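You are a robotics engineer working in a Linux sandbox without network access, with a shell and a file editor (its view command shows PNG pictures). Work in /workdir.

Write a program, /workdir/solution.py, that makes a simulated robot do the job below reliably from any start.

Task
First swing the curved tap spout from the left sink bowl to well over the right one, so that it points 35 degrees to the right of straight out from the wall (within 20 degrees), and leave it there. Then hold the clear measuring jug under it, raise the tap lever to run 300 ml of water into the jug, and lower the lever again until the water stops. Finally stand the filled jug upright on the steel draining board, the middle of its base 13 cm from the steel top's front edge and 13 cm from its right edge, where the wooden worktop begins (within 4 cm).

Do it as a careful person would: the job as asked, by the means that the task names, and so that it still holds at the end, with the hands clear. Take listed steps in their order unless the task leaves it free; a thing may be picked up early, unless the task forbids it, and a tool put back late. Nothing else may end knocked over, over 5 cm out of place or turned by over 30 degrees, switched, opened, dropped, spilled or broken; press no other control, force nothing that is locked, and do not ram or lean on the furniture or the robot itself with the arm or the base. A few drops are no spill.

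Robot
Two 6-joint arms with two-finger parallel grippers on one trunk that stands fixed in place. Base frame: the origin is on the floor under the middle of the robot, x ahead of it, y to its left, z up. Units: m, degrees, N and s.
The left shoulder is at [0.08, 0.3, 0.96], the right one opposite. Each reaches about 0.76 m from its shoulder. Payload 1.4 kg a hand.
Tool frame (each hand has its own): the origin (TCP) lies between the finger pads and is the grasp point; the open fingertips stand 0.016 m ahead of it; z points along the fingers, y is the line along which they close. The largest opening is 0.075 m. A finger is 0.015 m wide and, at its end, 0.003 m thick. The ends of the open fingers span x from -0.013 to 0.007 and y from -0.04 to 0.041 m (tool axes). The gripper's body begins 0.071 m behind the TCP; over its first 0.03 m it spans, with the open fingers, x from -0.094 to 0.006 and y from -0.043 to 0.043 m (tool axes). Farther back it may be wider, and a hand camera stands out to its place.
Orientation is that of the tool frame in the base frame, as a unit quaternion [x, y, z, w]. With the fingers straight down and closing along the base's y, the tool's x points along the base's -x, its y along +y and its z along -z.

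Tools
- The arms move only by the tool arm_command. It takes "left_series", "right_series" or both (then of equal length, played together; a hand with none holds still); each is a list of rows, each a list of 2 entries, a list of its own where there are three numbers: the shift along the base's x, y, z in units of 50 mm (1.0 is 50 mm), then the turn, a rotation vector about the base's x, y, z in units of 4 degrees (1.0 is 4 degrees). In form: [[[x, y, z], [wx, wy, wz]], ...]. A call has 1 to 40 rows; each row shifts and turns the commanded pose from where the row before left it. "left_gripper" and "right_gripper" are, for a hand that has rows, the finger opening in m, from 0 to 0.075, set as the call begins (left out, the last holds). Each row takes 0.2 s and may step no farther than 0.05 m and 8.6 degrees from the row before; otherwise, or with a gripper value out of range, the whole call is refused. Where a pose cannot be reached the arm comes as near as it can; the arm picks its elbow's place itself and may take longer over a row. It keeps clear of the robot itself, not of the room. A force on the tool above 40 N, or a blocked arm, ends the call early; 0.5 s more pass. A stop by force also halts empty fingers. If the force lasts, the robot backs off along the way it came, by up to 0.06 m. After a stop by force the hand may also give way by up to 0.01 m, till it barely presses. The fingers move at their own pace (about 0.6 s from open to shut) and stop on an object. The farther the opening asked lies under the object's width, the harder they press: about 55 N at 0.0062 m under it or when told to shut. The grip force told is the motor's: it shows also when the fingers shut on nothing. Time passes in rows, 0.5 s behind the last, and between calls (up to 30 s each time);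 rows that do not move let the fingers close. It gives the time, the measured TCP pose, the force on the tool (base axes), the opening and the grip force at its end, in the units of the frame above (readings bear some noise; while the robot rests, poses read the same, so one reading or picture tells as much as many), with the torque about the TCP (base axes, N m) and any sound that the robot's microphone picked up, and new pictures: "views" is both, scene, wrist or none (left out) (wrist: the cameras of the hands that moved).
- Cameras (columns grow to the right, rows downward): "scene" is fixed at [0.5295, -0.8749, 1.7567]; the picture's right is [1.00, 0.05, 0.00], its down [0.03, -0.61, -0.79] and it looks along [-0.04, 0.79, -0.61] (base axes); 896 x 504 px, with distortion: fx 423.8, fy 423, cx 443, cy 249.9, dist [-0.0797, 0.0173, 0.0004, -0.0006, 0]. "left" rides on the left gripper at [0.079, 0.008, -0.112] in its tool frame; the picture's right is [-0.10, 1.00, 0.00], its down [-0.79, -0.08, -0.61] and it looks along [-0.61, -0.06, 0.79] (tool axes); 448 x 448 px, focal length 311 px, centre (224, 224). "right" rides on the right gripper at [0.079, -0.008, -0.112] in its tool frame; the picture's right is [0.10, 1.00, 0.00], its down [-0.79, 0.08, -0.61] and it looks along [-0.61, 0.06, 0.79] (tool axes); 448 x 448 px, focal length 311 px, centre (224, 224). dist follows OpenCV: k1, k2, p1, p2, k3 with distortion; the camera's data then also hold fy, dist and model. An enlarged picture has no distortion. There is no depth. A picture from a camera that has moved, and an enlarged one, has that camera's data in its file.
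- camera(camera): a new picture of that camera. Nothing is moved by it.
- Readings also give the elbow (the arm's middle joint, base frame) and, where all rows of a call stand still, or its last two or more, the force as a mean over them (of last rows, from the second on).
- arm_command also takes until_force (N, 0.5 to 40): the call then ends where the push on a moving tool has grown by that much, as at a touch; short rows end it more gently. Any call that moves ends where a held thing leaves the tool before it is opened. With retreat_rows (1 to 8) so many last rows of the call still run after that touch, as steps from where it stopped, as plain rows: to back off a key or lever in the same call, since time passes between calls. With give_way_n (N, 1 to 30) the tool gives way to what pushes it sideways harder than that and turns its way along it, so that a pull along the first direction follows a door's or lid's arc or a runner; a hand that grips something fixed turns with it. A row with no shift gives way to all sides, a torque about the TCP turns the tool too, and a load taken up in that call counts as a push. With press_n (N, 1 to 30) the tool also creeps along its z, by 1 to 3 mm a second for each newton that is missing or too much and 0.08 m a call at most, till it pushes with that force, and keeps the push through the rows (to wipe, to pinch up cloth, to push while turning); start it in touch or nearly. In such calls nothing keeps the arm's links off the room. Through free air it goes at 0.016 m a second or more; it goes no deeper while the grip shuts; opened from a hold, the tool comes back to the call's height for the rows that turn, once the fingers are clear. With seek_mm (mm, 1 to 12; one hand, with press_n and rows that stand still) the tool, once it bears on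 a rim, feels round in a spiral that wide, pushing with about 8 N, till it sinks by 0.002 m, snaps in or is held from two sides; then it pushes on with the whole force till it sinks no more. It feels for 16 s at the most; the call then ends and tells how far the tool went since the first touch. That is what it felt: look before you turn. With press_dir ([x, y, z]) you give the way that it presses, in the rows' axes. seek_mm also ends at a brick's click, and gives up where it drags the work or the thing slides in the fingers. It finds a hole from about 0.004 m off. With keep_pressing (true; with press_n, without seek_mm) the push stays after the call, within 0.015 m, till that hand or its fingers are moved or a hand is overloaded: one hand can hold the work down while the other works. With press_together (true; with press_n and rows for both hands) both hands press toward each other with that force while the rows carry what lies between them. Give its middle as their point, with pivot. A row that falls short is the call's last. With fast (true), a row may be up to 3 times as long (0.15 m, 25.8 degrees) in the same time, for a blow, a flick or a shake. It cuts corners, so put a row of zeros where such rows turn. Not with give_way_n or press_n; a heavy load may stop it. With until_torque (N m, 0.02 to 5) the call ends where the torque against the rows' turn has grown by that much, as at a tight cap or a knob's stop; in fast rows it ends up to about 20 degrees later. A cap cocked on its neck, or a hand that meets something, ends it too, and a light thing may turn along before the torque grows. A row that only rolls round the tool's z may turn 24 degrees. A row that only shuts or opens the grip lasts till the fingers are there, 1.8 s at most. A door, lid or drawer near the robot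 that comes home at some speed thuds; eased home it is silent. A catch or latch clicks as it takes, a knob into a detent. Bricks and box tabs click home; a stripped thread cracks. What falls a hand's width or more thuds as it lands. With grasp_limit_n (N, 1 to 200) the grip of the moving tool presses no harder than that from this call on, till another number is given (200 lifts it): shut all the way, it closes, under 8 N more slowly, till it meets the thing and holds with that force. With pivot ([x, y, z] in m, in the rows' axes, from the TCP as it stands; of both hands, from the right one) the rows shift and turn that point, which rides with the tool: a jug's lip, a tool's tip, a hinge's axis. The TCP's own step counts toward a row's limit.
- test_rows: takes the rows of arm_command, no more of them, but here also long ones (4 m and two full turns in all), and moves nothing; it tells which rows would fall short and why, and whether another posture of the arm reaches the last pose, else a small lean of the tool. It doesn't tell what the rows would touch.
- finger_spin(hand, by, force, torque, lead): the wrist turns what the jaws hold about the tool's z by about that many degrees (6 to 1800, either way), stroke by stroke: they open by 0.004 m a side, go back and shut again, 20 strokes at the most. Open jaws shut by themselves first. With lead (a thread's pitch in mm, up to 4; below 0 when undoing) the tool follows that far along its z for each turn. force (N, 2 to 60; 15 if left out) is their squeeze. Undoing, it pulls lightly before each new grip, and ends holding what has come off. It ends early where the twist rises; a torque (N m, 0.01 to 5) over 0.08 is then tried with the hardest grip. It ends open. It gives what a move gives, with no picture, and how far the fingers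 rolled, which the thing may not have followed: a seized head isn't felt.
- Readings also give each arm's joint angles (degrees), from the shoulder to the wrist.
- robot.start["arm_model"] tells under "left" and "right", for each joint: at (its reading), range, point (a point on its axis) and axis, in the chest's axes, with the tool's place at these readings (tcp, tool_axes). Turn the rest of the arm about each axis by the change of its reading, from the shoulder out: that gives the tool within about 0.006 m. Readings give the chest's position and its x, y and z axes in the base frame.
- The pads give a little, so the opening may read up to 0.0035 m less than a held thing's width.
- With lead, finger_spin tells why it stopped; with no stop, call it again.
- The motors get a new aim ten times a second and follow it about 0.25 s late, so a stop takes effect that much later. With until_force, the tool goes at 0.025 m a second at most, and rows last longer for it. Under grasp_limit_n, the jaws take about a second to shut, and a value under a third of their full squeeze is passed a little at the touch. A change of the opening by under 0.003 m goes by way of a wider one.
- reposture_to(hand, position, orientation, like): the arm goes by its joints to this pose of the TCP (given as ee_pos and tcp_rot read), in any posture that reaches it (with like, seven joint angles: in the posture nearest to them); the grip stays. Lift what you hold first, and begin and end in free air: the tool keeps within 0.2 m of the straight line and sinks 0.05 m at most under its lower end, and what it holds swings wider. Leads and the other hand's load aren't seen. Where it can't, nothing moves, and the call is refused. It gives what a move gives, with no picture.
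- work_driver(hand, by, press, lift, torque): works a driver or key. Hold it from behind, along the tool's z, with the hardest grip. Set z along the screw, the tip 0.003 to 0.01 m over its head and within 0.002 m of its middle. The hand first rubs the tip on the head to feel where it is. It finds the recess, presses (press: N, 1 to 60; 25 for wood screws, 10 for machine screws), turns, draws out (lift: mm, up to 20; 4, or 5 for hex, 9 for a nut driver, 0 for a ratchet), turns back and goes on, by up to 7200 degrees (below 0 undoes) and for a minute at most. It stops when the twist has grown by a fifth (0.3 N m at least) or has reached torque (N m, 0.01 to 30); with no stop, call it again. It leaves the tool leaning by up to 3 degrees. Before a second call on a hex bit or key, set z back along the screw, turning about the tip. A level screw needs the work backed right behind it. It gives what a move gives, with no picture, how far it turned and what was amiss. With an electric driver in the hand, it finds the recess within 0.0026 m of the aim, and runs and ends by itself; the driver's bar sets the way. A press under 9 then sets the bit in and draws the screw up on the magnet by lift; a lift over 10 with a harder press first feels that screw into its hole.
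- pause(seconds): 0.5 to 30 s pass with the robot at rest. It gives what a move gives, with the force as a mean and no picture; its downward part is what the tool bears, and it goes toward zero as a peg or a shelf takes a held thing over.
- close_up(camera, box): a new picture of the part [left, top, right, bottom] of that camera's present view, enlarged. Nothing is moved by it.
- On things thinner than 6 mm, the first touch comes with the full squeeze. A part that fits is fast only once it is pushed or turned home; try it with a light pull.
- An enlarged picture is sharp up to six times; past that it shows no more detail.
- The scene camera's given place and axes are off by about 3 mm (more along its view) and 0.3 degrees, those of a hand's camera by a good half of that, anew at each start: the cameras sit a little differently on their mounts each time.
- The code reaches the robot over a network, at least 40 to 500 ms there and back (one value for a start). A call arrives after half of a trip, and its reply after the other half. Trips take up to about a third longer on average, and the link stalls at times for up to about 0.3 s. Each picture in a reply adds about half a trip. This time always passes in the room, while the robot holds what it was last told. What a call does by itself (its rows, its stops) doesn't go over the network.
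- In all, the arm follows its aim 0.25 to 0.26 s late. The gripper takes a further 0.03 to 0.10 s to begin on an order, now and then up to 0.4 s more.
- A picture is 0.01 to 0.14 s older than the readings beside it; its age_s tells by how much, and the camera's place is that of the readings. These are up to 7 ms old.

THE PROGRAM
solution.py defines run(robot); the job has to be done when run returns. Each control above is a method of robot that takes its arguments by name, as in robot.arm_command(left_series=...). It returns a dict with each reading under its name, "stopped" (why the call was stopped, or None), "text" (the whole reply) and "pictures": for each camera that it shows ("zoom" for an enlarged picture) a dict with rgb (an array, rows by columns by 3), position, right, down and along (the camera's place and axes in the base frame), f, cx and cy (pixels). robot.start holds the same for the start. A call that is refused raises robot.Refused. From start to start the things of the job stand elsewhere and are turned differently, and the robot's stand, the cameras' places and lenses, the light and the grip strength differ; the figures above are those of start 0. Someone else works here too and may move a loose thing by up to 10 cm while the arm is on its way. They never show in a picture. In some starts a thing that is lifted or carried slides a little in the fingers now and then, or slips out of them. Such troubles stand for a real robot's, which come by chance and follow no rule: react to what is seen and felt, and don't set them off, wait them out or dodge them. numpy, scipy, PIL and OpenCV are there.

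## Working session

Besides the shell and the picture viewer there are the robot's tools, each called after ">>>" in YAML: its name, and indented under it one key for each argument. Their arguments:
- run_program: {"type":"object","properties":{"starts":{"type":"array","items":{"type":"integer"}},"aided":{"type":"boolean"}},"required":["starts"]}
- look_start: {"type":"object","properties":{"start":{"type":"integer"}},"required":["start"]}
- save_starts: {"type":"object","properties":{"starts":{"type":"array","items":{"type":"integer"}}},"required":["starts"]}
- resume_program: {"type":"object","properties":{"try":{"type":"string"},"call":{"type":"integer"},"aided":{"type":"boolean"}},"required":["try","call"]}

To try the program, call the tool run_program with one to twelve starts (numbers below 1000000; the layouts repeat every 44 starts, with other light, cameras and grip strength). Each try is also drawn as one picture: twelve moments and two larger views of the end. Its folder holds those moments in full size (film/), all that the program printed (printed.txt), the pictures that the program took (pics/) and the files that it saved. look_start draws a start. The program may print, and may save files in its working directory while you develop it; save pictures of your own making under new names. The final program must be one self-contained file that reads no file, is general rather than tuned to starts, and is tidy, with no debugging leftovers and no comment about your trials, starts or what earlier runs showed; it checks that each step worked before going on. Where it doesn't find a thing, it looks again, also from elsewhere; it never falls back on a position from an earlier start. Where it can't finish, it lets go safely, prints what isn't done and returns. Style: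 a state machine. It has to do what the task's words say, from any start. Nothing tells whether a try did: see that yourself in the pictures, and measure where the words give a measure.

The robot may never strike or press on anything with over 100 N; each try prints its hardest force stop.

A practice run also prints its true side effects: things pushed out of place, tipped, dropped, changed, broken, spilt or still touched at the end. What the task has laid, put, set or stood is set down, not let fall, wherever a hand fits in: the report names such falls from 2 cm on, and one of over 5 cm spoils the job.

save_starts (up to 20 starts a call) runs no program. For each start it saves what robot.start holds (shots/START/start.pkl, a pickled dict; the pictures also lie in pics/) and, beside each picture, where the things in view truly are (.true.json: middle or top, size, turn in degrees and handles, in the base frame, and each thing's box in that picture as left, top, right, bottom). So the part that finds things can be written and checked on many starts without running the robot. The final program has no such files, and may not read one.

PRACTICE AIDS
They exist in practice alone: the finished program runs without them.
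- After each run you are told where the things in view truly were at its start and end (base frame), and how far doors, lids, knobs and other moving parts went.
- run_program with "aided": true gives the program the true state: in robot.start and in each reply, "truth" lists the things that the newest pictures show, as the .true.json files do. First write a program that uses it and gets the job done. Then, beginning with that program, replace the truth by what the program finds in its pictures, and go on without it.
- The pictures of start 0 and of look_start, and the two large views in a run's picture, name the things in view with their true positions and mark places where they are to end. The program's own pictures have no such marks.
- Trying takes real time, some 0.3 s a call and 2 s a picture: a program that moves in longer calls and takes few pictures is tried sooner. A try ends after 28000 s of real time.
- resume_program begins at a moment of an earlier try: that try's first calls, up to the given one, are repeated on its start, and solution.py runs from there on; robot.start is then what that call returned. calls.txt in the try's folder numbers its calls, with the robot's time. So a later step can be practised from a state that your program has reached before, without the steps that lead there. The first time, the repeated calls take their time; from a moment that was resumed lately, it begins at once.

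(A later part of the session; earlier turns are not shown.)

```bash
cd /workdir && cat src/10_geometry.py src/20_arm.py
```

```text
"""Swings the spout over the right bowl, runs 300 ml into the measuring jug and stands it on the draining board."""
import itertools
from collections import Counter, namedtuple

import cv2
import numpy as np
from scipy.ndimage import gaussian_filter1d, maximum_filter1d
from scipy.spatial.transform import Rotation

# ---------------------------------------------------------------- geometry (m, degrees)

UP = np.array([0.0, 0.0, 1.0])


class Pose(namedtuple("Pose", "p R")):
    """A place p and axes R (as columns)."""

    def __matmul__(self, other):
        return Pose(self.p + self.R @ other.p, self.R @ other.R)

    def inverse(self):
        return Pose(-self.R.T @ self.p, self.R.T)

    def place(self, points):
        return np.asarray(points) @ self.R.T + self.p

    def shifted(self, shift):
        return Pose(self.p + shift, self.R)

    def turned(self, rotation_vector, about):
        turn = rotation(rotation_vector)
        return Pose(about + turn @ (self.p - about), turn @ self.R)

    def towards(self, other, part):
        return Pose(self.p + part * (other.p - self.p), rotation(part * turn_between(self, other)) @ self.R)


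def rotation(vector):
    return Rotation.from_rotvec(np.radians(vector)).as_matrix()


def turn_between(a, b):
    return np.degrees(Rotation.from_matrix(b.R @ a.R.T).as_rotvec())


def heading(azimuth):
    return np.array([np.cos(np.radians(azimuth)), np.sin(np.radians(azimuth)), 0.0])


def azimuth_of(vector):
    return np.degrees(np.arctan2(vector[1], vector[0]))


def wrap(angle):
    return (angle + 180) % 360 - 180


def upright(position, azimuth):
    return Pose(np.asarray(position, float), rotation(azimuth * UP))


def hand_pose(position, azimuth, dip):
    """Fingers pointing along the azimuth and dip degrees down, closing level, with the hand's camera below them."""
    z = heading(azimuth) * np.cos(np.radians(dip)) - UP * np.sin(np.radians(dip))
    y = heading(azimuth + 90)
    return Pose(np.asarray(position, float), np.c_[np.cross(y, z), y, z])


# ---------------------------------------------------------------- the arms

MOUNT = {"left": np.array([0.06, 0.3, 0.96]), "right": np.array([0.06, -0.3, 0.96])}
SHOULDER, UPPER_ARM, FOREARM, WRIST, ELBOW_BEND = 0.02, 0.264, 0.2522, 0.074, 13.74
TCP_FROM_WRIST = np.array([0.0438, 0.0, 0.1664])
JOINT_LOW = np.array([-148.0, -60.0, 20.0, -88.0, -88.0, -118.0])
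JOINT_HIGH = np.array([148.0, 118.0, 170.0, 88.0, 88.0, 118.0])
JOINT_STIFFNESS = np.array([80.0, 80.0, 80.0, 10.0, 10.0, 10.0])  # N m per radian
LEAST_BEND = 13.0  # a straighter elbow can't be steered
FIRST_DOUBT, DRIFT = np.repeat([0.5, 3.0, 0.007], 3), np.repeat([0.15, 0.3, 0.0015], 3)  # arm, wrist, mount
WIDE_OPEN = 0.075
ROW_TIME = 0.2
FINGER = np.array([[0.008, 0, 0.017], [0.008, 0.004, 0.017], [-0.013, 0, 0.017], [0.007, 0.026, -0.056],
                   [0.007, 0, -0.07], [0.007, 0.026, -0.07], [-0.09, 0, -0.07]])
GRIPPER_FACE = np.array([[0.007, y, z] for y in (-0.1, 0.1) for z in (-0.062, -0.12)])


def joints_for(pose, least_bend=0.0):
    """The joint angles for a pose that is given from the arm's mount; beyond reach, those of the stretched arm."""
    wrist = pose.place(-TCP_FROM_WRIST)
    yaw = azimuth_of(wrist)
    out, side, z = heading(yaw), heading(yaw + 90), pose.R[:, 2]
    lean = np.arctan2(z @ out, z[2]) % (2 * np.pi)
    r, h = wrist @ out - WRIST * np.sin(lean) - SHOULDER, wrist[2] - WRIST * np.cos(lean)
    cosine = (r * r + h * h - UPPER_ARM**2 - FOREARM**2) / (2 * UPPER_ARM * FOREARM)
    bend = np.arccos(np.clip(cosine, -1, np.cos(np.radians(least_bend))))
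    lift = np.degrees(np.arctan2(r, h) - np.arctan2(FOREARM * np.sin(bend), UPPER_ARM + FOREARM * np.cos(bend)))
    elbow = np.degrees(bend) + ELBOW_BEND
    x = out * np.cos(lean) - UP * np.sin(lean)
    roll = np.degrees(np.arctan2(pose.R[:, 0] @ np.cross(z, x), pose.R[:, 0] @ x))
    return np.array([yaw, lift, elbow, wrap(np.degrees(lean) - lift - elbow), np.degrees(np.arcsin(z @ side)), roll])


def chain(q):
    """The tool's pose from the arm's mount, and its shift (m) and turn (radians) for a radian of each joint, as rows."""
    out, side = heading(q[0]), heading(q[0] + 90)
    leans = np.radians([q[1], q[1] + q[2] - ELBOW_BEND, q[1] + q[2] + q[3]])
    links = np.outer(np.sin(leans), out) + np.outer(np.cos(leans), UP)
    points = np.cumsum([0 * UP, SHOULDER * out, *(links.T * [UPPER_ARM, FOREARM, WRIST]).T, 0 * UP], axis=0)
    x = np.cross(side, links[2])
    R = np.c_[x, side, links[2]] @ rotation([-q[4], 0, 0]) @ rotation([0, 0, q[5]])
    tool, axes = Pose(points[-1] + R @ TCP_FROM_WRIST, R), np.array([UP, side, side, side, -x, R[:, 2]])
    return tool, np.c_[np.cross(axes, tool.p - points), axes]


HOME_MOTION = chain(np.array([0.0, 5.0, 87.0, 88.0, 0.0, 0.0]))[1][:, :3]  # the tool's shifts, straight ahead with the fingers down


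class Trouble(Exception):
    """A step that can't be done."""


class Stopped(Exception):
    """A move of that arm ended early."""

    def __init__(self, arm):
        self.arm = arm


class Link:
    """The robot, with its newest readings."""

    def __init__(self, robot):
        self.robot, self.readings, self.arms = robot, robot.start, []

    def call(self, control, **arguments):
        try:
            reply = getattr(self.robot, control)(**arguments)
        except self.robot.Refused as refusal:
            raise Trouble(f"{control} was refused: {refusal}") from refusal
        if "left_ee_pos" in reply:
            self.readings = reply
        return reply


class Arm:
    """One arm. Its poses are those that the hand truly has in the sink's frame, as far as its camera has shown."""

    def __init__(self, link, side, sink):
        self.link, self.side = link, side
        link.arms.append(self)
        self.mount = MOUNT[side] - sink
        self.offsets = np.zeros(6)  # of the joints, from their readings
        self.doubt = np.diag(FIRST_DOUBT**2)  # the covariance of offsets and mount
        self.load = None  # a weight (N) and its centre in the tool frame
        self.told = self.read_joints

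    def reading(self, name):
        return self.link.readings[f"{self.side}_{name}"]

    @property
    def gap(self):
        return self.reading("finger_gap")

    @property
    def read_pose(self):
        return Pose(np.array(self.reading("ee_pos")), Rotation.from_quat(self.reading("tcp_rot")).as_matrix())

    @property
    def read_joints(self):
        return joints_for(self.read_pose.shifted(-MOUNT[self.side]))

    @property
    def pose(self):
        return self.pose_at(self.read_joints)

    @property
    def aim(self):
        """Where the hand would be if its joints had no friction."""
        return self.pose_at(self.told + self.sag(self.told + self.sag(self.told)))

    def error(self, q):
        """The true joint angles less the readings q: the offsets, and what undoes the shift they give the home posture."""
        motion, shift = chain(q)[1], self.offsets @ HOME_MOTION
        return self.offsets - np.linalg.solve(motion @ motion.T + 0.015**2 * np.eye(6), motion[:, :3] @ shift)

    def pose_at(self, q):
        return chain(q + self.error(q))[0].shifted(self.mount)

    def least_bend(self, pose):
        """The straightest that the elbow truly gets on the way to this pose; its error grows as the arm stretches."""
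        out = pose.place(-TCP_FROM_WRIST) - self.mount
        shift, bends = np.radians(self.offsets) @ HOME_MOTION @ out / np.linalg.norm(out), np.radians(np.arange(LEAST_BEND, 40))
        return np.degrees(bends + max(shift, 0) / 0.129 * bends / (bends**2 + 0.143**2)).min()

    def joints(self, pose):
        """The readings at which the hand is at this pose, or as near it as the arm reaches."""
        q = true = joints_for(pose.shifted(-self.mount), self.least_bend(pose))
        for _ in range(10):
            q = true - self.error(q)
        return q

    def sag(self, q):
        """How far the load bends the soft joints."""
        if self.load is None:
            return np.zeros(6)
        (tool, motion), (weight, centre) = chain(q + self.error(q)), self.load
        return np.degrees(motion @ np.r_[-weight * UP, np.cross(tool.R @ centre, -weight * UP)] / JOINT_STIFFNESS)

    def order_for(self, pose):
        q = self.joints(pose)
        return q - self.sag(q)

    def bearing(self, point):
        return azimuth_of(point - self.mount)

    def ease(self, pose):
        """How far inside its range the arm is at this pose, in degrees; below zero it can't be reached."""
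        true, wrist = joints_for(pose.shifted(-self.mount)), pose.place(-TCP_FROM_WRIST) - self.mount
        q = np.array([true, true - self.error(true)])
        return min((q - JOINT_LOW).min(), (JOINT_HIGH - q).min(), true[2] - ELBOW_BEND - self.least_bend(pose),
                   400 * (np.hypot(*wrist[:2]) - 0.13))

    def learn(self, seen, clearly):
        """A Kalman step for the offsets and the mount: the hand was seen at this pose, by things about 0.3 m ahead."""
        def miss_with(state):
            self.offsets, self.mount = state[:6], state[6:]
            pose = self.pose
            return np.r_[seen.p - pose.p, turn_between(pose, seen)]

        doubt, blur = self.doubt + np.diag(DRIFT**2), np.diag(np.repeat([0.0012, 0.2], 3) * (1 if clearly else 2))
        blur[:3, 3:] = np.cross(seen.R @ [-0.09, 0.0, 0.29], np.radians(blur[3:, 3:])).T
        state = before = np.r_[self.offsets, self.mount]
        for _ in range(3):
            slope = np.stack([miss_with(state) - miss_with(state + d) for d in 1e-4 * np.eye(9)], -1) / 1e-4
            miss = miss_with(state) + slope @ (state - before)
            if miss @ np.linalg.solve(slope @ doubt @ slope.T + blur @ blur.T, miss) > 40:
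                doubt = doubt + np.diag(FIRST_DOUBT**2) if clearly else doubt / 4
            gain = doubt @ slope.T @ np.linalg.inv(slope @ doubt @ slope.T + blur @ blur.T)
            state = before + gain @ miss
        self.offsets, self.mount, self.doubt = state[:6], state[6:], doubt - gain @ slope @ doubt

    def follow(self, orders, grip=None):
        """Plays the joint angles as rows, with more between them where a step is too long."""
        options, path = {} if grip is None else {f"{self.side}_gripper": grip}, [self.told]
        for order in np.clip(orders, JOINT_LOW, JOINT_HIGH):
            a, b = chain(path[-1])[0], chain(order)[0]
            extra = max(np.linalg.norm(b.p - a.p) / 0.047, np.linalg.norm(turn_between(a, b)) / 8.2)
            path += [*np.linspace(path[-1], order, int(extra) + 2)[1:]]
        for first in range(0, len(path) - 1, 40):
            part = path[first:first + 41]
            poses = [chain(q)[0] for q in part]
            rows = [[((b.p - a.p) / 0.05).tolist(), (turn_between(a, b) / 4).tolist()] for a, b in zip(poses, poses[1:])]
            reply = self.link.call("arm_command", **{f"{self.side}_series": rows}, **options)
            self.told = part[-1]
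            if reply["stopped"] or any("out of reach" in name for name in reply):
                for arm in self.link.arms if reply["stopped"] else [self]:
                    arm.told = arm.read_joints - arm.sag(arm.read_joints)
                raise Stopped(self)

    def trace(self, order_at, step, **options):
        """Follows the joint angles order_at(0..1) from where the arm was told to be, at about step m a row.

        Where the joints' errors change much it goes slower, since they change at a limited pace."""
        lag = self.told - order_at(0.0)
        path = np.clip([order_at(t) + (1 - t) * lag for t in np.linspace(0, 1, 61)], JOINT_LOW, JOINT_HIGH)
        poses = [chain(q)[0] for q in path]
        ways = [max(np.linalg.norm(b.p - a.p), 0.006 * np.linalg.norm(turn_between(a, b))) for a, b in zip(poses, poses[1:])]
        turns, slips = (np.abs(np.diff(angles, axis=0)).max(1) for angles in (path, [self.error(q) for q in path]))
        along = np.r_[0, np.cumsum(np.max([ways, 0.005 * turns, step / 0.8 * slips], axis=0))]
        times = np.linspace(0, 1, int(1.3 * along[-1] / step) + 3)[1:]
        eased = along[-1] * (times - 0.3 * np.sin(2 * np.pi * times) / (2 * np.pi))
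        self.follow(np.stack([np.interp(eased, along, joint) for joint in path.T], -1), **options)

    def move(self, pose_at, step, **options):
        self.trace(lambda t: self.order_for(pose_at(t)), step, **options)

    def glide(self, pose, step=0.025, **options):
        """Takes the tool to the pose along a straight line."""
        start = self.aim
        self.move(lambda t: start.towards(pose, t), step, **options)

    def swing(self, pose, step=0.035, **options):
        """Takes the tool to the pose with all joints turning evenly."""
        self.trace(lambda t, end=self.order_for(pose): end, step, **options)

    def sweep(self, via, pose, step):
        """Swings to via and glides on to the pose. A loaded arm that halts at full stretch sags so far that it counts as blocked."""
        start, middle = self.told, self.order_for(via)
        self.trace(lambda t: start + 3 * t * (middle - start) if t < 1 / 3 else self.order_for(via.towards(pose, 1.5 * t - 0.5)), step)

    def settle(self, pose, within=0.004):
        """Asks for more until the tool, which friction holds back, is at the pose."""
        for _ in range(3):
            if not within < np.linalg.norm(self.pose_at(self.joints(pose)).p - self.pose.p) < 0.06:
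                break
            order = self.told + self.joints(pose) - self.read_joints
            order = joints_for(chain(order)[0], LEAST_BEND - 3)
            self.trace(lambda t: order, 0.02)

        self.follow([self.told] * 3, grip=opening)

    def view(self, box=None):
        """A new picture of the hand's camera, or of a part of it, with the hand itself left out."""
        if box is None:
            picture = self.link.call("camera", camera=self.side)["pictures"][self.side]
        else:
            picture = self.link.call("close_up", camera=self.side, box=box)["pictures"]["zoom"]
        view, hand = View(picture, self.pose @ self.read_pose.inverse()), self.pose
        for side in 1, -1:
            view.hide(hand.place((FINGER + [0, self.gap / 2, 0]) * [1, side, 1]))
        view.hide(hand.place(GRIPPER_FACE))
        return view
```

```bash
cd /workdir && cat src/30_vision.py
```

```text
# ---------------------------------------------------------------- fitting outlines to pictures

SUB = 5  # points on each piece of an outline


class View:
    """A picture with its camera (axes: right, down, along); pixel centres lie at whole numbers."""

    def __init__(self, picture, correction):
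        axes = np.c_[picture["right"], picture["down"], picture["along"]]
        self.camera = correction @ Pose(np.array(picture["position"], float), Rotation.from_matrix(axes).as_matrix())
        self.focal = np.array([picture["f"], picture.get("fy", picture["f"])])
        self.centre = np.array([picture["cx"], picture["cy"]]) - 0.5
        self.distortion = picture.get("dist")
        self.tone = cv2.GaussianBlur(np.sqrt(picture["rgb"].astype(np.float32) + 8), (0, 0), 0.6)
        self.size = np.array(self.tone.shape[1::-1])
        self.hidden = np.zeros(self.tone.shape[:2], np.uint8)

    def pixels(self, points):
        seen = (points - self.camera.p) @ self.camera.R
        flat = seen[..., :2] / np.maximum(seen[..., 2:], 1e-3)
        if self.distortion is not None:
            k1, k2, p1, p2, k3 = self.distortion
            r = np.minimum((flat * flat).sum(-1, keepdims=True), 2.0)
            flat = flat * (1 + r * (k1 + r * (k2 + r * k3)) + 2 * (flat @ [p2, p1])[..., None]) + r * [p2, p1]
        return flat * self.focal + self.centre

    def shows(self, pixels):
        inside = np.all((pixels >= 1) & (pixels <= self.size - 2), -1)
        return inside & (sample(self.hidden, pixels, cv2.INTER_NEAREST) == 0)

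    def near(self, pieces, margin):
        """Which pieces lie in the picture or within a margin (pixels) of it."""
        middle = self.pixels(pieces[:, SUB // 2])
        return np.all((middle > -margin) & (middle < self.size + margin), 1)

    def box(self, points):
        """A square part of the picture that holds the points, as far as they are in it."""
        pixels = np.clip(self.pixels(points), 0, self.size)
        side = int(np.clip(np.ptp(pixels, axis=0).max(), 75, self.size.min()))
        corner = np.clip((pixels.min(0) + pixels.max(0) - side) / 2, 0, self.size - side).astype(int)
        return [*corner.tolist(), *(corner + side).tolist()]

    def hide(self, corners):
        hull = cv2.convexHull(self.pixels(corners).astype(np.int32))
        cv2.fillConvexPoly(self.hidden, hull, 1)
        cv2.polylines(self.hidden, [hull], True, 1, int(self.focal[0] / 45))


def sample(image, pixels, method=cv2.INTER_LINEAR):
    return cv2.remap(image, np.ascontiguousarray(pixels, np.float32), None, method, borderMode=cv2.BORDER_REPLICATE)


def split(line, count):
    """Cuts a polyline into that many pieces of SUB points each."""
    line = np.asarray(line, float)
    along = np.r_[0, np.cumsum(np.linalg.norm(np.diff(line, axis=0), axis=1))]
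    at = (np.arange(count * SUB) + 0.5) / (count * SUB) * along[-1]
    return np.stack([np.interp(at, along, line[:, k]) for k in range(3)], -1).reshape(count, SUB, 3)


def normals(pieces):
    along = np.gradient(pieces, axis=-2)
    along /= np.linalg.norm(along, axis=-1, keepdims=True) + 1e-9
    return along[..., ::-1] * [-1, 1]


def edge_profiles(view, pieces, reach, sigma):
    """The strength of edges and thin lines across each piece, from -reach to reach pixels; zero where nothing is seen."""
    steps = np.arange(-reach - 4, reach + 5)
    at = pieces[:, :, None] + steps[:, None] * normals(pieces)[:, :, None]
    tone = sample(view.tone, at.reshape(-1, len(steps), 2)).reshape(len(pieces), SUB, len(steps), 3).mean(1)
    tone -= tone.mean(1, keepdims=True)
    slope, curve = (gaussian_filter1d(tone, sigma, axis=1, order=order, truncate=5) for order in (1, 2))
    edge = np.sqrt((slope**2 + 1.5 * (sigma * curve) ** 2).mean(-1))
    seen = view.shows(at[:, SUB // 2])
    if not seen.any():
        return np.zeros((len(pieces), 2 * reach + 1))
    edge /= edge + 2.5 * np.percentile(edge[seen], 30) + gaussian_filter1d(edge, 4 * sigma, axis=1) + 1e-6
    return np.where(seen, edge - np.median(edge[seen]), 0)[:, 4:-4]


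def fit(view, outline_at, start, spread, reaches, expected=None, sigma=1.0, tries=800):
    """The parameters x at which the pieces outline_at(x) lie best on the picture's edges, and how well they do.

    They are expected within about spread of expected. Each round takes the pieces' shifts as linear in x
    and narrows a random search from its reach (pixels) down to a fraction of a pixel."""
    random = np.random.default_rng(0)
    x, spread, middle = np.array(start, float), np.array(spread, float), SUB // 2
    expected = x if expected is None else np.array(expected, float)
    for reach in reaches:
        pieces = outline_at(x)
        across = normals(pieces)[:, middle]
        shift = np.stack([((outline_at(x + d) - pieces)[:, middle] * across).sum(-1) for d in np.diag(spread / 100)]) * 100
        edges = edge_profiles(view, pieces, reach, sigma)
        seen = edges.any(1) & (np.abs(shift).max(0) < 1000)
        if seen.sum() < 8:
            return x, 0.0
        edges, shift = edges[seen], shift[:, seen]
        stiffness, rows = shift @ shift.T * len(x) / len(edges), np.arange(len(edges)) * (2 * reach + 2)
        best = np.zeros((1, len(x)))
        for width in np.geomspace(0.7 * reach, 0.25, 12):
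            table = edges
            if width > 1.5:
                table = gaussian_filter1d(maximum_filter1d(edges, 2 * int(width / 3) + 1, axis=1), width / 6 + 0.3, axis=1)
            table = np.c_[table, table[:, -1]]
            table[:, [0, -2, -1]] = np.median(table)
            jump = np.linalg.cholesky(np.linalg.inv(np.eye(len(x)) + stiffness / width**2))
            trial = np.r_[best, best[random.integers(len(best), size=tries)] + random.standard_normal((tries, len(x))) @ jump.T]
            part, whole = np.modf(np.clip(trial @ shift + reach, 0, 2 * reach))
            index = whole.astype(int) + rows
            gain = (table.flat[index] * (1 - part) + table.flat[index + 1] * part).sum(1)
            order = np.argsort(0.125 * ((trial + (x - expected) / spread) ** 2).sum(1) - gain)
            best = trial[order[:max(3, int(tries / 25 * min(1, width / 3)))]]
        x = x + best[0] * spread
    pieces = outline_at(x)
    shown = view.shows(pieces)[:, middle].sum()
    return x, edge_profiles(view, pieces, 12, sigma)[:, 12].sum() / max(shown, 0.25 * len(pieces))


def agreement(view, candidates, blur):
    """How well each candidate's pieces (given by their two ends) run along the edges that lie near them."""
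    gx, gy = (cv2.Sobel(view.tone, cv2.CV_32F, dx, 1 - dx) for dx in (1, 0))
    field = np.dstack([(gx * gx - gy * gy).sum(-1), (2 * gx * gy).sum(-1), (gx * gx + gy * gy).sum(-1)])
    field = cv2.GaussianBlur(field, (0, 0), 1.0)
    energy = field[..., 2]
    scale = energy + 4 * np.percentile(energy, 30) + 0.5 * cv2.GaussianBlur(energy, (0, 0), 5) + 1e-6
    field = cv2.GaussianBlur(field[..., :2] * ((view.hidden == 0) / scale)[..., None], (0, 0), blur)
    scores = []
    for some in np.array_split(candidates, len(candidates) // 500 + 1):
        ends = view.pixels(some)
        along, middles = ends[..., 1, :] - ends[..., 0, :], ends.mean(-2)
        dx, dy = along[..., 0], along[..., 1]
        found = sample(field, middles) * (view.shows(middles) / (dx * dx + dy * dy + 1e-9))[..., None]
        scores.append((found[..., 0] * (dy * dy - dx * dx) - found[..., 1] * 2 * dx * dy).mean(-1))
    return np.concatenate(scores)


def search(view, pieces, about, spread, seed=0, tries=3000):
    """A coarse shift and turn (6 numbers, within about spread) that lays the pieces along the picture's edges."""
    random = np.random.default_rng(seed)
    ends = random.permutation(pieces[view.near(pieces, 40)])[:160, [0, -1]].reshape(-1, 3) - about
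    best = np.zeros((1, 6))
    for width, blur in (1.2, 9.0), (0.5, 6.0), (0.2, 4.0), (0.08, 2.5), (0.04, 1.5):
        trial = best[random.integers(len(best), size=tries)] + width * random.standard_normal((tries, 6))
        turns = Rotation.from_rotvec(np.radians(trial[:, 3:] * spread[3:])).as_matrix()
        moved = ends @ turns.transpose(0, 2, 1) + about + trial[:, None, :3] * spread[:3]
        score = agreement(view, moved.reshape(tries, -1, 2, 3), blur)
        best = trial[np.argsort(0.005 * score.max() * (trial**2).sum(1) - score)[:tries // 100]]
    return best[0] * spread


def fit_shape(view, shape, place, start, spread, reaches, expected=None):
    """The parameters x at which shape(eye), put at the pose place(x), lies best on the edges, and how well it does."""
    def pieces_at(x):
        pose = place(x)
        return pose.place(shape(pose.inverse().place(view.camera.p)))

    keep = view.near(pieces_at(np.array(start, float)), 20)
    if keep.sum() < 8:
        return start, 0.0
    return fit(view, lambda x: view.pixels(pieces_at(x)[keep]), start, spread, reaches, expected)


def fit_rigid(view, shape, pose, about, spread, reaches=(8, 4), start=np.zeros(6)):
    """The pose, near the given one, that fits the shape best, and the quality. It turns about a point of its own frame."""
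    x, quality = fit_shape(view, shape, lambda x: pose @ nudge(x, about), start, spread, reaches, np.zeros(6))
    return pose @ nudge(x, about), quality


def nudge(x, about):
    """The motion that turns by x[3:6] about a point and shifts by x[:3]."""
    return Pose(x[:3], np.eye(3)).turned(x[3:6], about + x[:3])


# ---------------------------------------------------------------- shapes of the things

def tube(centre, u, w, eye, taper=0.0):
    """The two outlines, seen from the eye, of a tube along centre whose cross-sections have the half axes u and w."""
    u, w, sight = np.broadcast_to(u, centre.shape), np.broadcast_to(w, centre.shape), eye - centre
    axis = np.cross(u, w)
    axis = axis / np.linalg.norm(axis, axis=1, keepdims=True)
    a, b = (sight * u).sum(1) / (u * u).sum(1), (sight * w).sum(1) / (w * w).sum(1)
    width = 1 + taper * (sight * axis).sum(1) / np.linalg.norm(u, axis=1)
    facing, half = np.arctan2(b, a), np.arccos(np.clip(width / np.hypot(a, b), -1, 1))
    return [centre + np.cos(at)[:, None] * u + np.sin(at)[:, None] * w for at in (facing + half, facing - half)]


def ring(radius, z, first=0.0, last=360.0):
    at = np.radians(np.linspace(first, last, 73))
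    return np.c_[radius * np.cos(at), radius * np.sin(at), 0 * at + z]


def rounded_box(x0, x1, y0, y1, radius, z):
    corners = [(x1 - radius, y1 - radius), (x0 + radius, y1 - radius), (x0 + radius, y0 + radius), (x1 - radius, y0 + radius)]
    line = np.concatenate([ring(radius, z, 90 * k, 90 * k + 90) + [x, y, 0] for k, (x, y) in enumerate(corners)])
    return np.r_[line, line[:1]]


# The sink unit, in its own frame: the base's axes, with the origin on the floor under the tap.
AHEAD, LEFT = np.eye(3)[:2]
BOARD_Z = 0.897
STEEL_FRONT, STEEL_RIGHT = -0.485, -0.678
SPOUT_REACH = 0.149
LEVER_PIVOT = np.array([0.0, 0.0585, 0.96])
COUNTER = np.concatenate([
    split(rounded_box(-0.3585, 0.0326, -0.3325, -0.0155, 0.089, BOARD_Z), 40),
    split(rounded_box(-0.3623, 0.0223, 0.0198, 0.345, 0.089, BOARD_Z), 40),
    split([[-0.474, -1.0, 0.9], [-0.474, 0.7, 0.9]], 40),
    split([[0.1584, -1.0, 0.9017], [0.1584, 0.7, 0.9017]], 40),
    split([[-0.47, -0.6804, 0.9], [0.14, -0.6804, 0.9]], 20)])
WALL = np.concatenate([
    *(split([[0.16, y, 0.92], [0.16, y, 1.5]], 14) for y in 0.1311 * np.arange(-8, 6) - 0.0202),
    split([[0.1572, -0.68, 1.1866], [0.1572, 0.7, 1.1866]], 50),
    split([[0.1568, -1.0, 1.531], [0.1568, 0.7, 1.531]], 30)])


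def spout_shape(eye, angle):
    """The swan neck, swung that many degrees to the right."""
    out, bend = -heading(angle), np.radians(np.r_[0, np.linspace(0, 180, 19), 180])
    across = np.outer(np.sin(bend), UP) - np.outer(np.cos(bend), out)
    centre = SPOUT_REACH / 2 * (out + across) + 1.1754 * UP
    centre[[0, -1], 2] = 1.0, 1.1524
    mouth, facing = SPOUT_REACH * out, azimuth_of(eye - SPOUT_REACH * out)
    lines = tube(centre, 0.0106 * across, 0.0106 * np.cross(UP, out), eye)
    return np.concatenate([*(split(line, 28) for line in lines), split(ring(0.0106, 1.1524, facing - 80, facing + 80) + mouth, 3)])


def mixer_shape(eye):
    """The tap's body, its side barrel and the shut lever."""
    facing, rising = azimuth_of(eye), azimuth_of((eye - LEVER_PIVOT)[[0, 2]])
    body = tube(np.outer([0.91, 0.99], UP), 0.0204 * AHEAD, 0.0204 * LEFT, eye)
    barrel = tube(np.outer([0.025, 0.0763], LEFT) + 0.96 * UP, 0.0185 * UP, 0.0185 * AHEAD, eye)
    lever = tube(np.outer([0.025, 0.0756], UP) + LEVER_PIVOT, 0.0038 * AHEAD, 0.0038 * LEFT, eye)
    seams = [ring(0.0185, y, rising - 75, rising + 75)[:, [0, 2, 1]] + 0.96 * UP for y in (0.0515, 0.0763)]
    return np.concatenate([split(line, 4) for line in (*body, *barrel, *lever, *seams, ring(0.0204, 0.99, facing - 80, facing + 80))])


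def kitchen_shape(eye):
    riser = tube(np.outer([1.0, 1.17], UP), 0.0106 * AHEAD, 0.0106 * LEFT, eye)
    return np.concatenate([COUNTER, WALL, mixer_shape(eye), *(split(line, 10) for line in riser)])


# The jug, in its own frame: the origin in the middle of its base, x toward the handle.
JUG_HEIGHT, JUG_RADIUS, JUG_TAPER = 0.1445, 0.0505, 0.0625
JUG_FLOOR, JUG_WALL = 0.0047, 0.0018
MARKS = np.array([0.0216, 0.0376, 0.0532, 0.068, 0.082, 0.0957, 0.1087, 0.121])  # one for each 125 ml
HANDLE_MIDDLE = np.array([0.096, 0.0, 0.097])
HANDLE_LINE = split([[0.0937, 0, 0.0423], *(ring(0.0172, 0, 0, 90)[:, [0, 2, 1]] + [0.0798, 0, 0.1157]), [0.06, 0, 0.132]], 14)
RIM = ring(1.0, 0.0) * (0.0595 + 0.0122 * np.exp(-((np.linspace(-180, 180, 73) / 17) ** 2)))[:, None] + JUG_HEIGHT * UP
LIP = split(RIM[30:43], 8)
JUG_BOUNDS = np.r_[ring(0.06, -0.01), ring(0.11, 0.04), ring(0.11, 0.15)]
SCALE = np.concatenate([split(ring(JUG_RADIUS + JUG_TAPER * z, z, -113, (-102, -95)[k % 2]), 1) for k, z in enumerate(MARKS)])


def wall_shape(eye):
    heights = np.linspace(0.008, 0.135, 8)[:, None]
    radii = JUG_RADIUS + JUG_TAPER * heights
    return np.concatenate([split(line, 14) for line in tube(heights * UP, radii * AHEAD, radii * LEFT, eye, JUG_TAPER)])


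def handle_shape(eye):
    """An oval bar that leaves the wall under the rim, bends down and ends free in a round tip."""
    centre, half_axes = HANDLE_LINE.reshape(-1, 3), np.array([0.006, 0.011, 0.0114])
    across = np.cross(LEFT, np.gradient(centre, axis=0))
    across /= np.linalg.norm(across, axis=1, keepdims=True)
    sight = (eye - centre[0]) / half_axes
    sideways, arc = np.cross(sight, UP), np.linspace(0, np.pi, 19)
    axes = [axis / np.linalg.norm(axis) for axis in (sideways, np.cross(sight, sideways))]
    tip = centre[0] + np.c_[np.cos(arc), np.sin(arc)] @ axes * half_axes
    lines = tube(centre, half_axes[0] * across, half_axes[1] * LEFT, eye)
    return np.concatenate([*(line.reshape(-1, SUB, 3) for line in lines), split(tip, 6)])


def beaker_shape(eye, volume, rim=ring(0.0595, JUG_HEIGHT)):
    """The standing jug without its handle: with the water's edge or, if empty, the ring in which it touches the board."""
    level, facing = level_of(volume), azimuth_of(eye)
    inside = ring(JUG_RADIUS - JUG_WALL + JUG_TAPER * level, level) if volume else ring(0.04, 0.0)
    base = ring(0.0507, 0.0026, facing - 90, facing + 90) if volume else ring(0.0507, 0.0026)
    return np.r_[split(rim, 48), split(base, 24), split(inside, 32), wall_shape(eye)]


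def jug_shape(eye, volume):
    return np.r_[beaker_shape(eye, volume, RIM), handle_shape(eye), SCALE]


def held_shape(eye, wet):
    """The jug as the hand that holds it sees it. Water hides the far side of the base and fills the floor's corner."""
    floor = ring(0.049, JUG_FLOOR, -75, 75) if wet else ring(0.048, 0.006, -75, 75)
    base = split(ring(0.0507, 0.0026, -75, 75), 16) if wet else split(ring(0.0507, 0.0026), 36)
    return np.r_[base, split(floor, 16), split(RIM[18:55], 24), wall_shape(eye), handle_shape(eye), SCALE]


def water_edges(levels, ups):
    """The edges, as pairs of points, of water at those levels on the jug's axis; ups are given in the jug's frame."""
    out, levels = ring(1.0, 0.0)[::2], levels[:, None]
    slope = -ups @ out.T / ups[:, 2:]
    radius = (JUG_RADIUS - JUG_WALL + JUG_TAPER * levels) / (1 - JUG_TAPER * slope)
    edge = out * radius[..., None] + (levels + slope * radius)[..., None] * UP
    return np.stack([edge[:, :-1], edge[:, 1:]], 2)


def level_of(volume):
    return np.interp(volume, 125.0 * np.arange(len(MARKS) + 1), np.r_[JUG_FLOOR, MARKS])


# ---------------------------------------------------------------- finding the things

NO_CHANGE = Pose(np.zeros(3), np.eye(3))
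STANDING_PLAY = np.array([0.004, 0.004, 0.0015, 0.5, 0.5, 2.0])


def best_of(findings):
    return max(findings, key=lambda finding: finding[1])


def grid(xs, ys, zs):
    return np.stack(np.meshgrid(xs, ys, zs), -1).reshape(-1, 3)


def find_sink(view):
    """The pose of the sink unit as the scene camera sees it, and the quality of the fit."""
    places = grid(np.arange(0.55, 1.0, 0.01), np.arange(-0.6, 0.7, 0.01), 0.0)
    score = agreement(view, COUNTER[::2, [0, -1]] + places[:, None, None], 1.5)
    warmth = np.clip(5 * (view.tone[..., 0] - view.tone[..., 2]) / view.tone.mean(-1), 0, 1)
    for wooden, ys in (1, np.linspace(-0.76, -0.7, 4)), (-1, np.linspace(-0.66, -0.52, 4)):
        patch = grid(np.linspace(-0.42, 0.1, 6), ys, 0.9)
        score += 0.3 * wooden * sample(warmth, view.pixels(patch + places[:, None])).mean(-1)
    spread = np.array([0.015, 0.015, 0.003, 0.25, 0.25, 0.25])
    sink = upright(places[np.argmax(score)], 0)
    return fit_rigid(view, lambda eye: np.r_[COUNTER, WALL], sink, view.camera.p - sink.p, spread, (10, 4, 3))


def find_kitchen(view, hand, shift, turn, searches):
    """Where a hand's camera sees the kitchen, if the hand is within about shift and turn of its place, and the quality."""
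    spread = np.repeat([shift, turn], 3)
    starts = [np.zeros(6), *(search(view, kitchen_shape(view.camera.p), hand, spread, seed) for seed in range(searches))]
    return best_of(fit_rigid(view, kitchen_shape, NO_CHANGE, hand, spread, (12, 4), start) for start in starts)


def find_spout(view):
    """The spout's angle and the quality of the fit."""
    eye, angles = view.camera.p, np.arange(-70.0, 71.0)
    score = agreement(view, np.array([spout_shape(eye, angle)[:, [0, -1]] for angle in angles]), 2.5)
    x, quality = fit(view, lambda x: view.pixels(spout_shape(eye, x[3]) + x[:3]),
                     [0, 0, 0, angles[np.argmax(score)]], [0.001, 0.001, 0.001, 2.0], (12, 6))
    return x[3], quality


def fit_seat(view, gripped, seat, wet):
    """How the jug has moved from the pose at which it was to be gripped, and the quality of the fit.

    The pads keep the handle in their plane, where it can slide and tip; it can also turn a little about itself."""
    def place(x):
        return gripped @ nudge(x, HANDLE_MIDDLE)

    def fit_near(start):
        spread = np.array([0.0015, 0.0005, 0.002, 0.4, 1.2, 1.5])
        return fit_shape(view, lambda eye: held_shape(eye, wet), place, start, spread, (14, 5), start * [1, 0, 1, 0, 1, 0.5])

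    slides, ends = [], []
    for tip in np.arange(-20, 5, 1.5):
        tipped = seat + [0.0003 * tip, 0, 0, 0, tip, 0]
        shape = place(tipped).place(held_shape(place(tipped).inverse().place(view.camera.p), wet)[:, [0, -1]])
        for shift in grid((-0.002, 0, 0.002), 0, 0) + grid(0, 0, np.arange(-0.026, 0.007, 0.0015))[:, None]:
            slides += [tipped + np.r_[step, 0, 0, 0] for step in shift]
            ends += [shape + gripped.R @ step for step in shift]
    slides, score = np.array(slides), agreement(view, np.array(ends), 0.007 * view.focal[0])
    fits = [fit_near(seat)]
    for _ in range(3):
        start = slides[np.argmax(score)]
        score[(np.abs(slides - start) < [1, 1, 0.004, 1, 4, 1]).all(1)] = -1
        slid, quality = fit_near(start)
        fits.append((slid, quality - 0.01))
    return best_of(fits)


def find_volume(view, jug, least, most):
    """The water (ml) in a held jug, which is thought to lie between least and most, and how clearly its surface shows."""
    best, blur = np.array([(least + most) / 2, 0.0, 0.0]), 2.5  # the volume and the surface's two slopes
    for volumes, slopes in (np.arange(least, most, 4.0) - best[0], np.linspace(-0.05, 0.05, 7)), (np.arange(-6, 7), np.linspace(-0.016, 0.016, 9)):
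        trials = best + np.stack(np.meshgrid(volumes, slopes, slopes), -1).reshape(-1, 3)
        edges = jug.place(water_edges(level_of(trials[:, 0]), jug.R[2] + trials[:, [1, 2, 0]] * [1, 1, 0]))
        near, far = agreement(view, edges[:, np.r_[:8, 28:36]], blur), agreement(view, edges[:, 10:26], 1.3 * blur)
        from_above = view.camera.p[2] > edges[..., 2].mean((1, 2))
        clearness = np.where(from_above, 0.5 * (near + far), near)
        pick = np.argmax(clearness - 15 * (trials[:, 1:] ** 2).sum(1))
        best, blur = trials[pick], 1.0
    return best[0], clearness[pick]


def find_beaker(view, xs, ys, volume):
    """Where in that area the jug most likely stands, whichever way it is turned."""
    eye, places = view.camera.p, grid(np.arange(*xs, 0.005), np.arange(*ys, 0.005), BOARD_Z)
    outline = beaker_shape(eye - places.mean(0), volume)[::2, [0, -1]]
    score, found = agreement(view, outline + places[:, None, None], 0.003 * view.focal[0] / np.linalg.norm(eye - places.mean(0))), []
    for _ in range(3):
        place = places[np.argmax(score)]
        score[np.linalg.norm(places - place, axis=1) < 0.015] = -1
        found.append(fit_rigid(view, lambda eye: beaker_shape(eye, volume), upright(place, 0), 0 * UP, STANDING_PLAY, (14,)))
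    return best_of(found)[0]


def find_jug(view, beaker, last_azimuth, volume):
    """The pose of the jug, which stands about where the beaker does, and the quality of the fit."""
    beaker, _ = fit_rigid(view, lambda eye: beaker_shape(eye, volume), beaker, 0 * UP, STANDING_PLAY, (20, 8))
    jugs = [beaker @ upright(0 * UP, azimuth) for azimuth in range(360)]
    turned = np.array([jug.place(np.r_[handle_shape(jug.inverse().place(view.camera.p)), LIP, SCALE][:, [0, -1]]) for jug in jugs])
    score = agreement(view, turned, 2.0)
    peaks = {*np.argsort(-score * (score == maximum_filter1d(score, 15, mode="wrap")))[:4], round(last_azimuth) % 360}
    return best_of(fit_rigid(view, lambda eye: jug_shape(eye, volume), jugs[peak], 0 * UP, STANDING_PLAY, (8, 4)) for peak in peaks)
```

```bash
cd /workdir && sed -n 1,290p src/40_job.py
```

```text
# ---------------------------------------------------------------- the job

GOAL = np.array([STEEL_FRONT + 0.13, STEEL_RIGHT + 0.13, BOARD_Z])
BOARD = (-0.48, -0.06), (-0.74, -0.34)
SPOUT_ANGLE = 35.0
VOLUME = 300.0
JUG_WEIGHT = 1.8
HANDLE_GRIP = hand_pose([0.0645, 0.0, 0.081], 180, 22)
OVER_HANDLE = hand_pose([0.12, 0.0, 0.165], 180, 48)
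CARRY_HEIGHT = 0.034
STREAM_ROOM = 0.048
LEVER_PLAY, LEVER_FLOW = 4.8, 0.68  # degrees that the soft wrist loses; ml a row for each degree beyond them
LEVER_SHUT = [-6, -6, -3]  # presses it lightly to its stop
SINK_SEEN, KITCHEN_SEEN, SPOUT_SEEN, JUG_SEEN, SEAT_SEEN = 0.12, 0.16, 0.12, 0.11, 0.1
MOST_VISITS = 10


class Job:
    """A state machine: each state does one step, checks it and returns the state that follows."""

    def __init__(self, robot):
        self.link = Link(robot)
        self.visits = Counter()
        self.spout = self.jug = None  # as last seen
        self.seat = None  # how the jug sits in the fingers, while they are shut on its handle
        self.on_lever = None  # the pose of the hand, while it is shut on the lever
        self.volume = 0.0  # ml, as last seen in the jug
        self.dosed = self.dosed_then = 0.0  # ml that the lever's strokes should have given: by now, and by that time
        self.misses = 0
        self.stopped_arm = None
        self.tap_shut = True
        self.at_tap = self.filled = self.jug_stood = self.giving_up = False

    def run(self):
        state = self.locate_sink
        while state:
            try:
                self.visits[state] += 1
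                if self.visits[state] > MOST_VISITS:
                    raise Trouble(f"{state.__name__.replace('_', ' ')} was tried too often")
                state = state()
            except Stopped as stop:
                self.stopped_arm, state = stop.arm, self.recover
            except Trouble as trouble:
                print(f"Can't go on: {trouble}.")
                state = None if self.giving_up else self.give_up
        steps = {"swinging the spout over the right bowl": self.spout_swung,
                 f"running {VOLUME:.0f} ml into the jug (it holds {self.volume:.0f} ml)": abs(self.volume - VOLUME) < 25,
                 "shutting the tap": self.tap_shut,
                 "standing the jug at its place on the board": self.jug_stood}
        undone = [step for step, done in steps.items() if not done]
        print(f"Not done: {'; '.join(undone)}." if undone else f"Done: the jug holds {self.volume:.0f} ml.")

    def note(self, *words):
        pass

    @property
    def spout_swung(self):
        return self.spout is not None and abs(self.spout - SPOUT_ANGLE) < 9

    @property
    def gain(self):
        """How much water has run for each ml dosed."""
        return (self.volume + 30) / (self.dosed_then + 30)

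    @property
    def likely_volume(self):
        return self.volume + self.gain * (self.dosed - self.dosed_then)

    @property
    def weight(self):
        return JUG_WEIGHT + 0.00981 * self.likely_volume

    @property
    def least_lean(self):
        """How far the held jug has to lean away from the hand, so that the soft wrist can lift it without stalling."""
        return np.clip(16 * (self.weight - 4.1), -10, 20) - min(self.seat[4], 0)

    @property
    def holding(self):
        return self.seat is not None and 0.012 < self.jug_arm.gap < 0.026

    @property
    def well_held(self):
        """Whether the jug has slid so little in the fingers that the hand's camera still sees its base."""
        return self.holding and self.seat[2] + 0.002 * self.seat[4] > -0.022

    @property
    def in_bowl(self):
        return self.stream_offset() < 0.18

    @property
    def held(self):
        """The jug's pose in the tool frame."""
        return HANDLE_GRIP.inverse() @ nudge(self.seat, HANDLE_MIDDLE)

    # ---- looking

    def look(self, arm, first=False):
        """A picture of the hand's camera. The kitchen in it tells the arm where its hand truly is."""
        view, hand, clear = arm.view(), arm.pose, not (arm is self.jug_arm and self.holding)
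        kitchen, quality = find_kitchen(view, hand.p, *((0.015, 3.5, 3) if first else (0.005, 0.8, 0)))
        if quality < KITCHEN_SEEN + 0.05 and clear and not first:
            wide, wide_quality = find_kitchen(view, hand.p, 0.015, 3.5, 3)
            if wide_quality > quality + 0.03:
                kitchen, quality = wide, wide_quality
        view.placed = quality > KITCHEN_SEEN
        if view.placed:
            arm.learn(kitchen.inverse() @ hand, clear)
            view.camera = arm.pose @ hand.inverse() @ view.camera
        self.note("look", arm.side, round(quality, 2), (1000 * (arm.pose.p - hand.p)).round(), turn_between(hand, arm.pose).round(1), *([arm.offsets[3:].round(1)] if first else []))
        return view

    def scene_view(self, points):
        picture = self.link.call("close_up", camera="scene", box=self.scene.box(points))["pictures"]["zoom"]
        return View(picture, self.to_sink)

    def see_jug(self, reach):
        """Looks for the standing jug where it was last seen and within reach of there. Tells how far it has moved."""
        whole, (x, y, _) = self.look(self.jug_arm), self.jug.p
        beaker = find_beaker(whole, (x - reach, x + reach), (y - reach, y + reach), self.likely_volume)
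        view = self.jug_arm.view(whole.box(beaker.place(JUG_BOUNDS)))
        jug, quality = find_jug(view, beaker, azimuth_of(self.jug.R[:, 0]), self.likely_volume)
        self.note("see jug", round(quality, 2), jug.p.round(3), round(azimuth_of(jug.R[:, 0])))
        if quality < JUG_SEEN:
            return np.inf
        moved = np.linalg.norm(jug.place(HANDLE_MIDDLE) - self.jug.place(HANDLE_MIDDLE))
        self.jug = upright([*jug.place(0.07 * UP)[:2], BOARD_Z], azimuth_of(jug.R[:, 0]))
        return moved

    def see_seat(self, view):
        """Measures anew how the jug sits in the fingers."""
        seat, quality = fit_seat(view, self.jug_arm.pose @ HANDLE_GRIP.inverse(), self.seat, self.dosed > 0)
        self.note("seat", round(quality, 2), (seat * [1000, 1000, 1000, 1, 1, 1]).round(1))
        if quality > SEAT_SEEN:
            self.seat = seat
        return quality > SEAT_SEEN

    def see_held_jug(self):
        return self.see_seat(self.look(self.jug_arm))

    def see_water(self):
        """Measures the water in the held jug, once it has come to rest. Tells whether it was seen."""
        arm, (least, most) = self.jug_arm, self.volume + np.array([0.6, 1.4]) * (self.dosed - self.dosed_then)
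        for least, margin, clear_enough in (least, 30, 0.32), (self.volume, 100, 0.4):
            self.link.call("pause", seconds=1.5)
            whole = arm.view()
            if not (self.see_seat(whole) and self.well_held):
                continue
            view = arm.view(whole.box((arm.pose @ self.held).place(np.r_[ring(0.06, -0.004), ring(0.06, 0.07)])))
            self.see_seat(view)
            volume, clearness = find_volume(view, arm.pose @ self.held, max(least - margin, 30), most + margin)
            self.note("water", volume, round(clearness, 2), "expected", round(self.likely_volume))
            if clearness > clear_enough:
                self.volume, self.dosed_then = volume, self.dosed
                return True
        return False

    # ---- planning

    def rest_pose(self, arm, azimuth=0.0, dip=35.0):
        return hand_pose(arm.mount + 0.33 * heading(azimuth) + 0.2 * UP, azimuth, dip)

    def out_of_sight_pose(self, rank):
        """A resting pose of the jug's arm that leaves the scene camera a clear view of the board."""
        arm, board = self.jug_arm, np.array([np.mean(BOARD[0]), np.mean(BOARD[1]), 1.0])
        sight = board + np.outer(np.linspace(0, 1, 30), self.scene.camera.p - board)
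        poses = [self.rest_pose(arm, azimuth) for azimuth in (40, 0, -35, -70)]
        poses.sort(key=lambda pose: -min(np.linalg.norm(sight - pose.place([0, 0, z]), axis=1).min() for z in (0, -0.2)))
        return poses[rank % 2]

    def outlet(self, angle, z):
        return z * UP - SPOUT_REACH * heading(angle)

    def handle_ease(self, jug):
        arm, grip = self.jug_arm, jug @ HANDLE_GRIP
        off_worktop = grip.place(-TCP_FROM_WRIST)[1] - (STEEL_RIGHT - 0.09)
        return min(arm.ease(grip), arm.ease(jug @ OVER_HANDLE), 400 * off_worktop, 70 - abs(arm.joints(grip)[4]))

    def over_rim(self, pinch):
        return pinch.shifted(0.06 * UP - 0.05 * heading(azimuth_of(pinch.R[:, 2])))

    def plan_turn(self, jug):
        """A pinch on the rim, and where to stand the jug with it so that its handle faces the arm, or more nearly so."""
        arm, places = self.jug_arm, []
        for x, y, off in itertools.product((-0.33, -0.27, -0.21), (-0.45, -0.53), range(-110, 111, 10)):
            spot = np.array([x, y, BOARD_Z])
            place = upright(spot, arm.bearing(spot) + 180 + off)
            ease = self.handle_ease(place)
            places.append((min(ease, 20) if ease > 12 else -abs(off) / 4, place))
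        places.sort(key=lambda entry: -entry[0])
        best, best_score = None, -np.inf
        for dip, side, at in itertools.product((50, 40, 32), (1, -1), [*range(50, 141, 15), *range(-50, -141, -15)]):
            pinch = hand_pose(0.057 * heading(at) + 0.132 * UP, at + 90 * side, dip)

            def room(where):
                return min(arm.ease(where @ pinch), arm.ease(self.over_rim(where @ pinch)))

            if room(jug) < 4:
                continue
            for merit, place in places:
                turn = azimuth_of((place @ pinch).R[:, 2]) - azimuth_of((jug @ pinch).R[:, 2])
                score = merit + 0.3 * dip - 0.03 * abs(turn) - 15 * np.linalg.norm(place.p - jug.p)
                if score > best_score and room(place) >= 4:
                    best, best_score = (pinch, place, turn), score
        if best is None:
            raise Trouble("the jug stands out of reach")
        return best

    def lifted(self, spot, azimuth):
        """The jug as it is carried over that spot, with its handle toward the azimuth."""
        jug = upright([*spot[:2], BOARD_Z + CARRY_HEIGHT], azimuth)
        return jug.turned(-max(self.least_lean, 0) * jug.R[:, 1], jug.place(-JUG_RADIUS * AHEAD))

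    def over_bowl(self):
        spot = self.outlet(self.spout, 0.0)
        bearing = self.jug_arm.bearing(spot)
        return self.lifted(spot - 0.135 * heading(bearing), bearing + 180).shifted(0.003 * self.weight * UP)

    def under_spout(self):
        """The jug under the spout's mouth. Where the arm is short, the jug is held lower, leaning back and off centre."""
        arm, spot = self.jug_arm, self.outlet(self.spout, 0.915) - 0.006 * LEFT
        bearing = arm.bearing(spot)
        for short in np.arange(0, 0.041, 0.002):
            jug = upright(spot - short * heading(bearing) - min(short, 0.025) * UP, bearing + 180)
            lean = max(min(500 * (0.016 - short), 0), self.least_lean)
            jug = jug.turned(lean * heading(bearing + 90), jug.p + JUG_HEIGHT * UP)
            if arm.ease(jug @ self.held.inverse()) > 1:
                break
        return jug

    def stream_offset(self):
        """How far from the middle of the jug's mouth the water would fall."""
        mouth = (self.jug_arm.pose @ self.held).place(JUG_HEIGHT * UP)
        return np.hypot(*(mouth - self.outlet(self.spout, 0.0))[:2])

    def at_lever(self, back=0.0, up=0.0):
        """The fingers round the lever. Where the arm is short, they point up a little and take it nearer their tips."""
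        arm, pin = self.tap_arm, LEVER_PIVOT + 0.056 * UP
        for part in np.linspace(0, 1, 11):
            grip = hand_pose(pin, arm.bearing(pin), 2 - 12 * min(1.4 * part, 1))
            grip = grip.shifted((0.005 - 0.013 * part) * grip.R[:, 2])
            if arm.ease(grip) > 1:
                break
        if np.linalg.norm(arm.pose_at(arm.joints(grip)).p - grip.p) > 0.008:
            raise Trouble("the lever is out of the free hand's reach")
        return grip.shifted(-back * heading(arm.bearing(pin)) + up * UP)

    # ---- states: getting ready

    def locate_sink(self):
        picture = self.link.call("camera", camera="scene")["pictures"]["scene"]
        sink, quality = find_sink(View(picture, NO_CHANGE))
        self.note("sink", round(quality, 2), sink.p.round(3))
        if quality < SINK_SEEN:
            return self.locate_sink
        self.to_sink = sink.inverse()
        self.scene = View(picture, self.to_sink)
        middle = np.array([-0.2, -0.2, BOARD_Z])
        self.tap_arm, self.jug_arm = (Arm(self.link, side, sink.place(middle) - middle) for side in ("left", "right"))
        return self.place_hands

    def place_hands(self):
        """Raises each hand to face the tap and finds out where it truly is."""
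        for arm in self.tap_arm, self.jug_arm:
            if arm.pose.p[2] < 1.0:
                arm.glide(arm.pose.shifted((1.02 - arm.pose.p[2]) * UP))
            for more, dip in (0, 35), (-12, 27), (12, 42), (0, 20):
                arm.swing(self.rest_pose(arm, 0.6 * arm.bearing(0 * UP) + more, dip), grip=WIDE_OPEN)
                if self.look(arm, first=True).placed:
                    break
            else:
                raise Trouble(f"the {arm.side} camera doesn't show the kitchen")
        return self.check_spout

    # ---- states: the spout

    def check_spout(self):
        arm, retries = self.tap_arm, self.visits[self.check_spout] - self.visits[self.swing_spout] - 1
        bearing = arm.bearing(0 * UP) + (0, 8, -8)[retries % 3]
        arm.swing(hand_pose(1.15 * UP - 0.31 * heading(bearing), bearing, -5))
        view = self.look(arm)
        angle, quality = find_spout(view)
        self.note("spout", round(angle, 1), round(quality, 2))
        if quality < SPOUT_SEEN or not view.placed:
            return self.check_spout
        self.spout = angle
        return self.seek_jug if self.spout_swung else self.swing_spout
```

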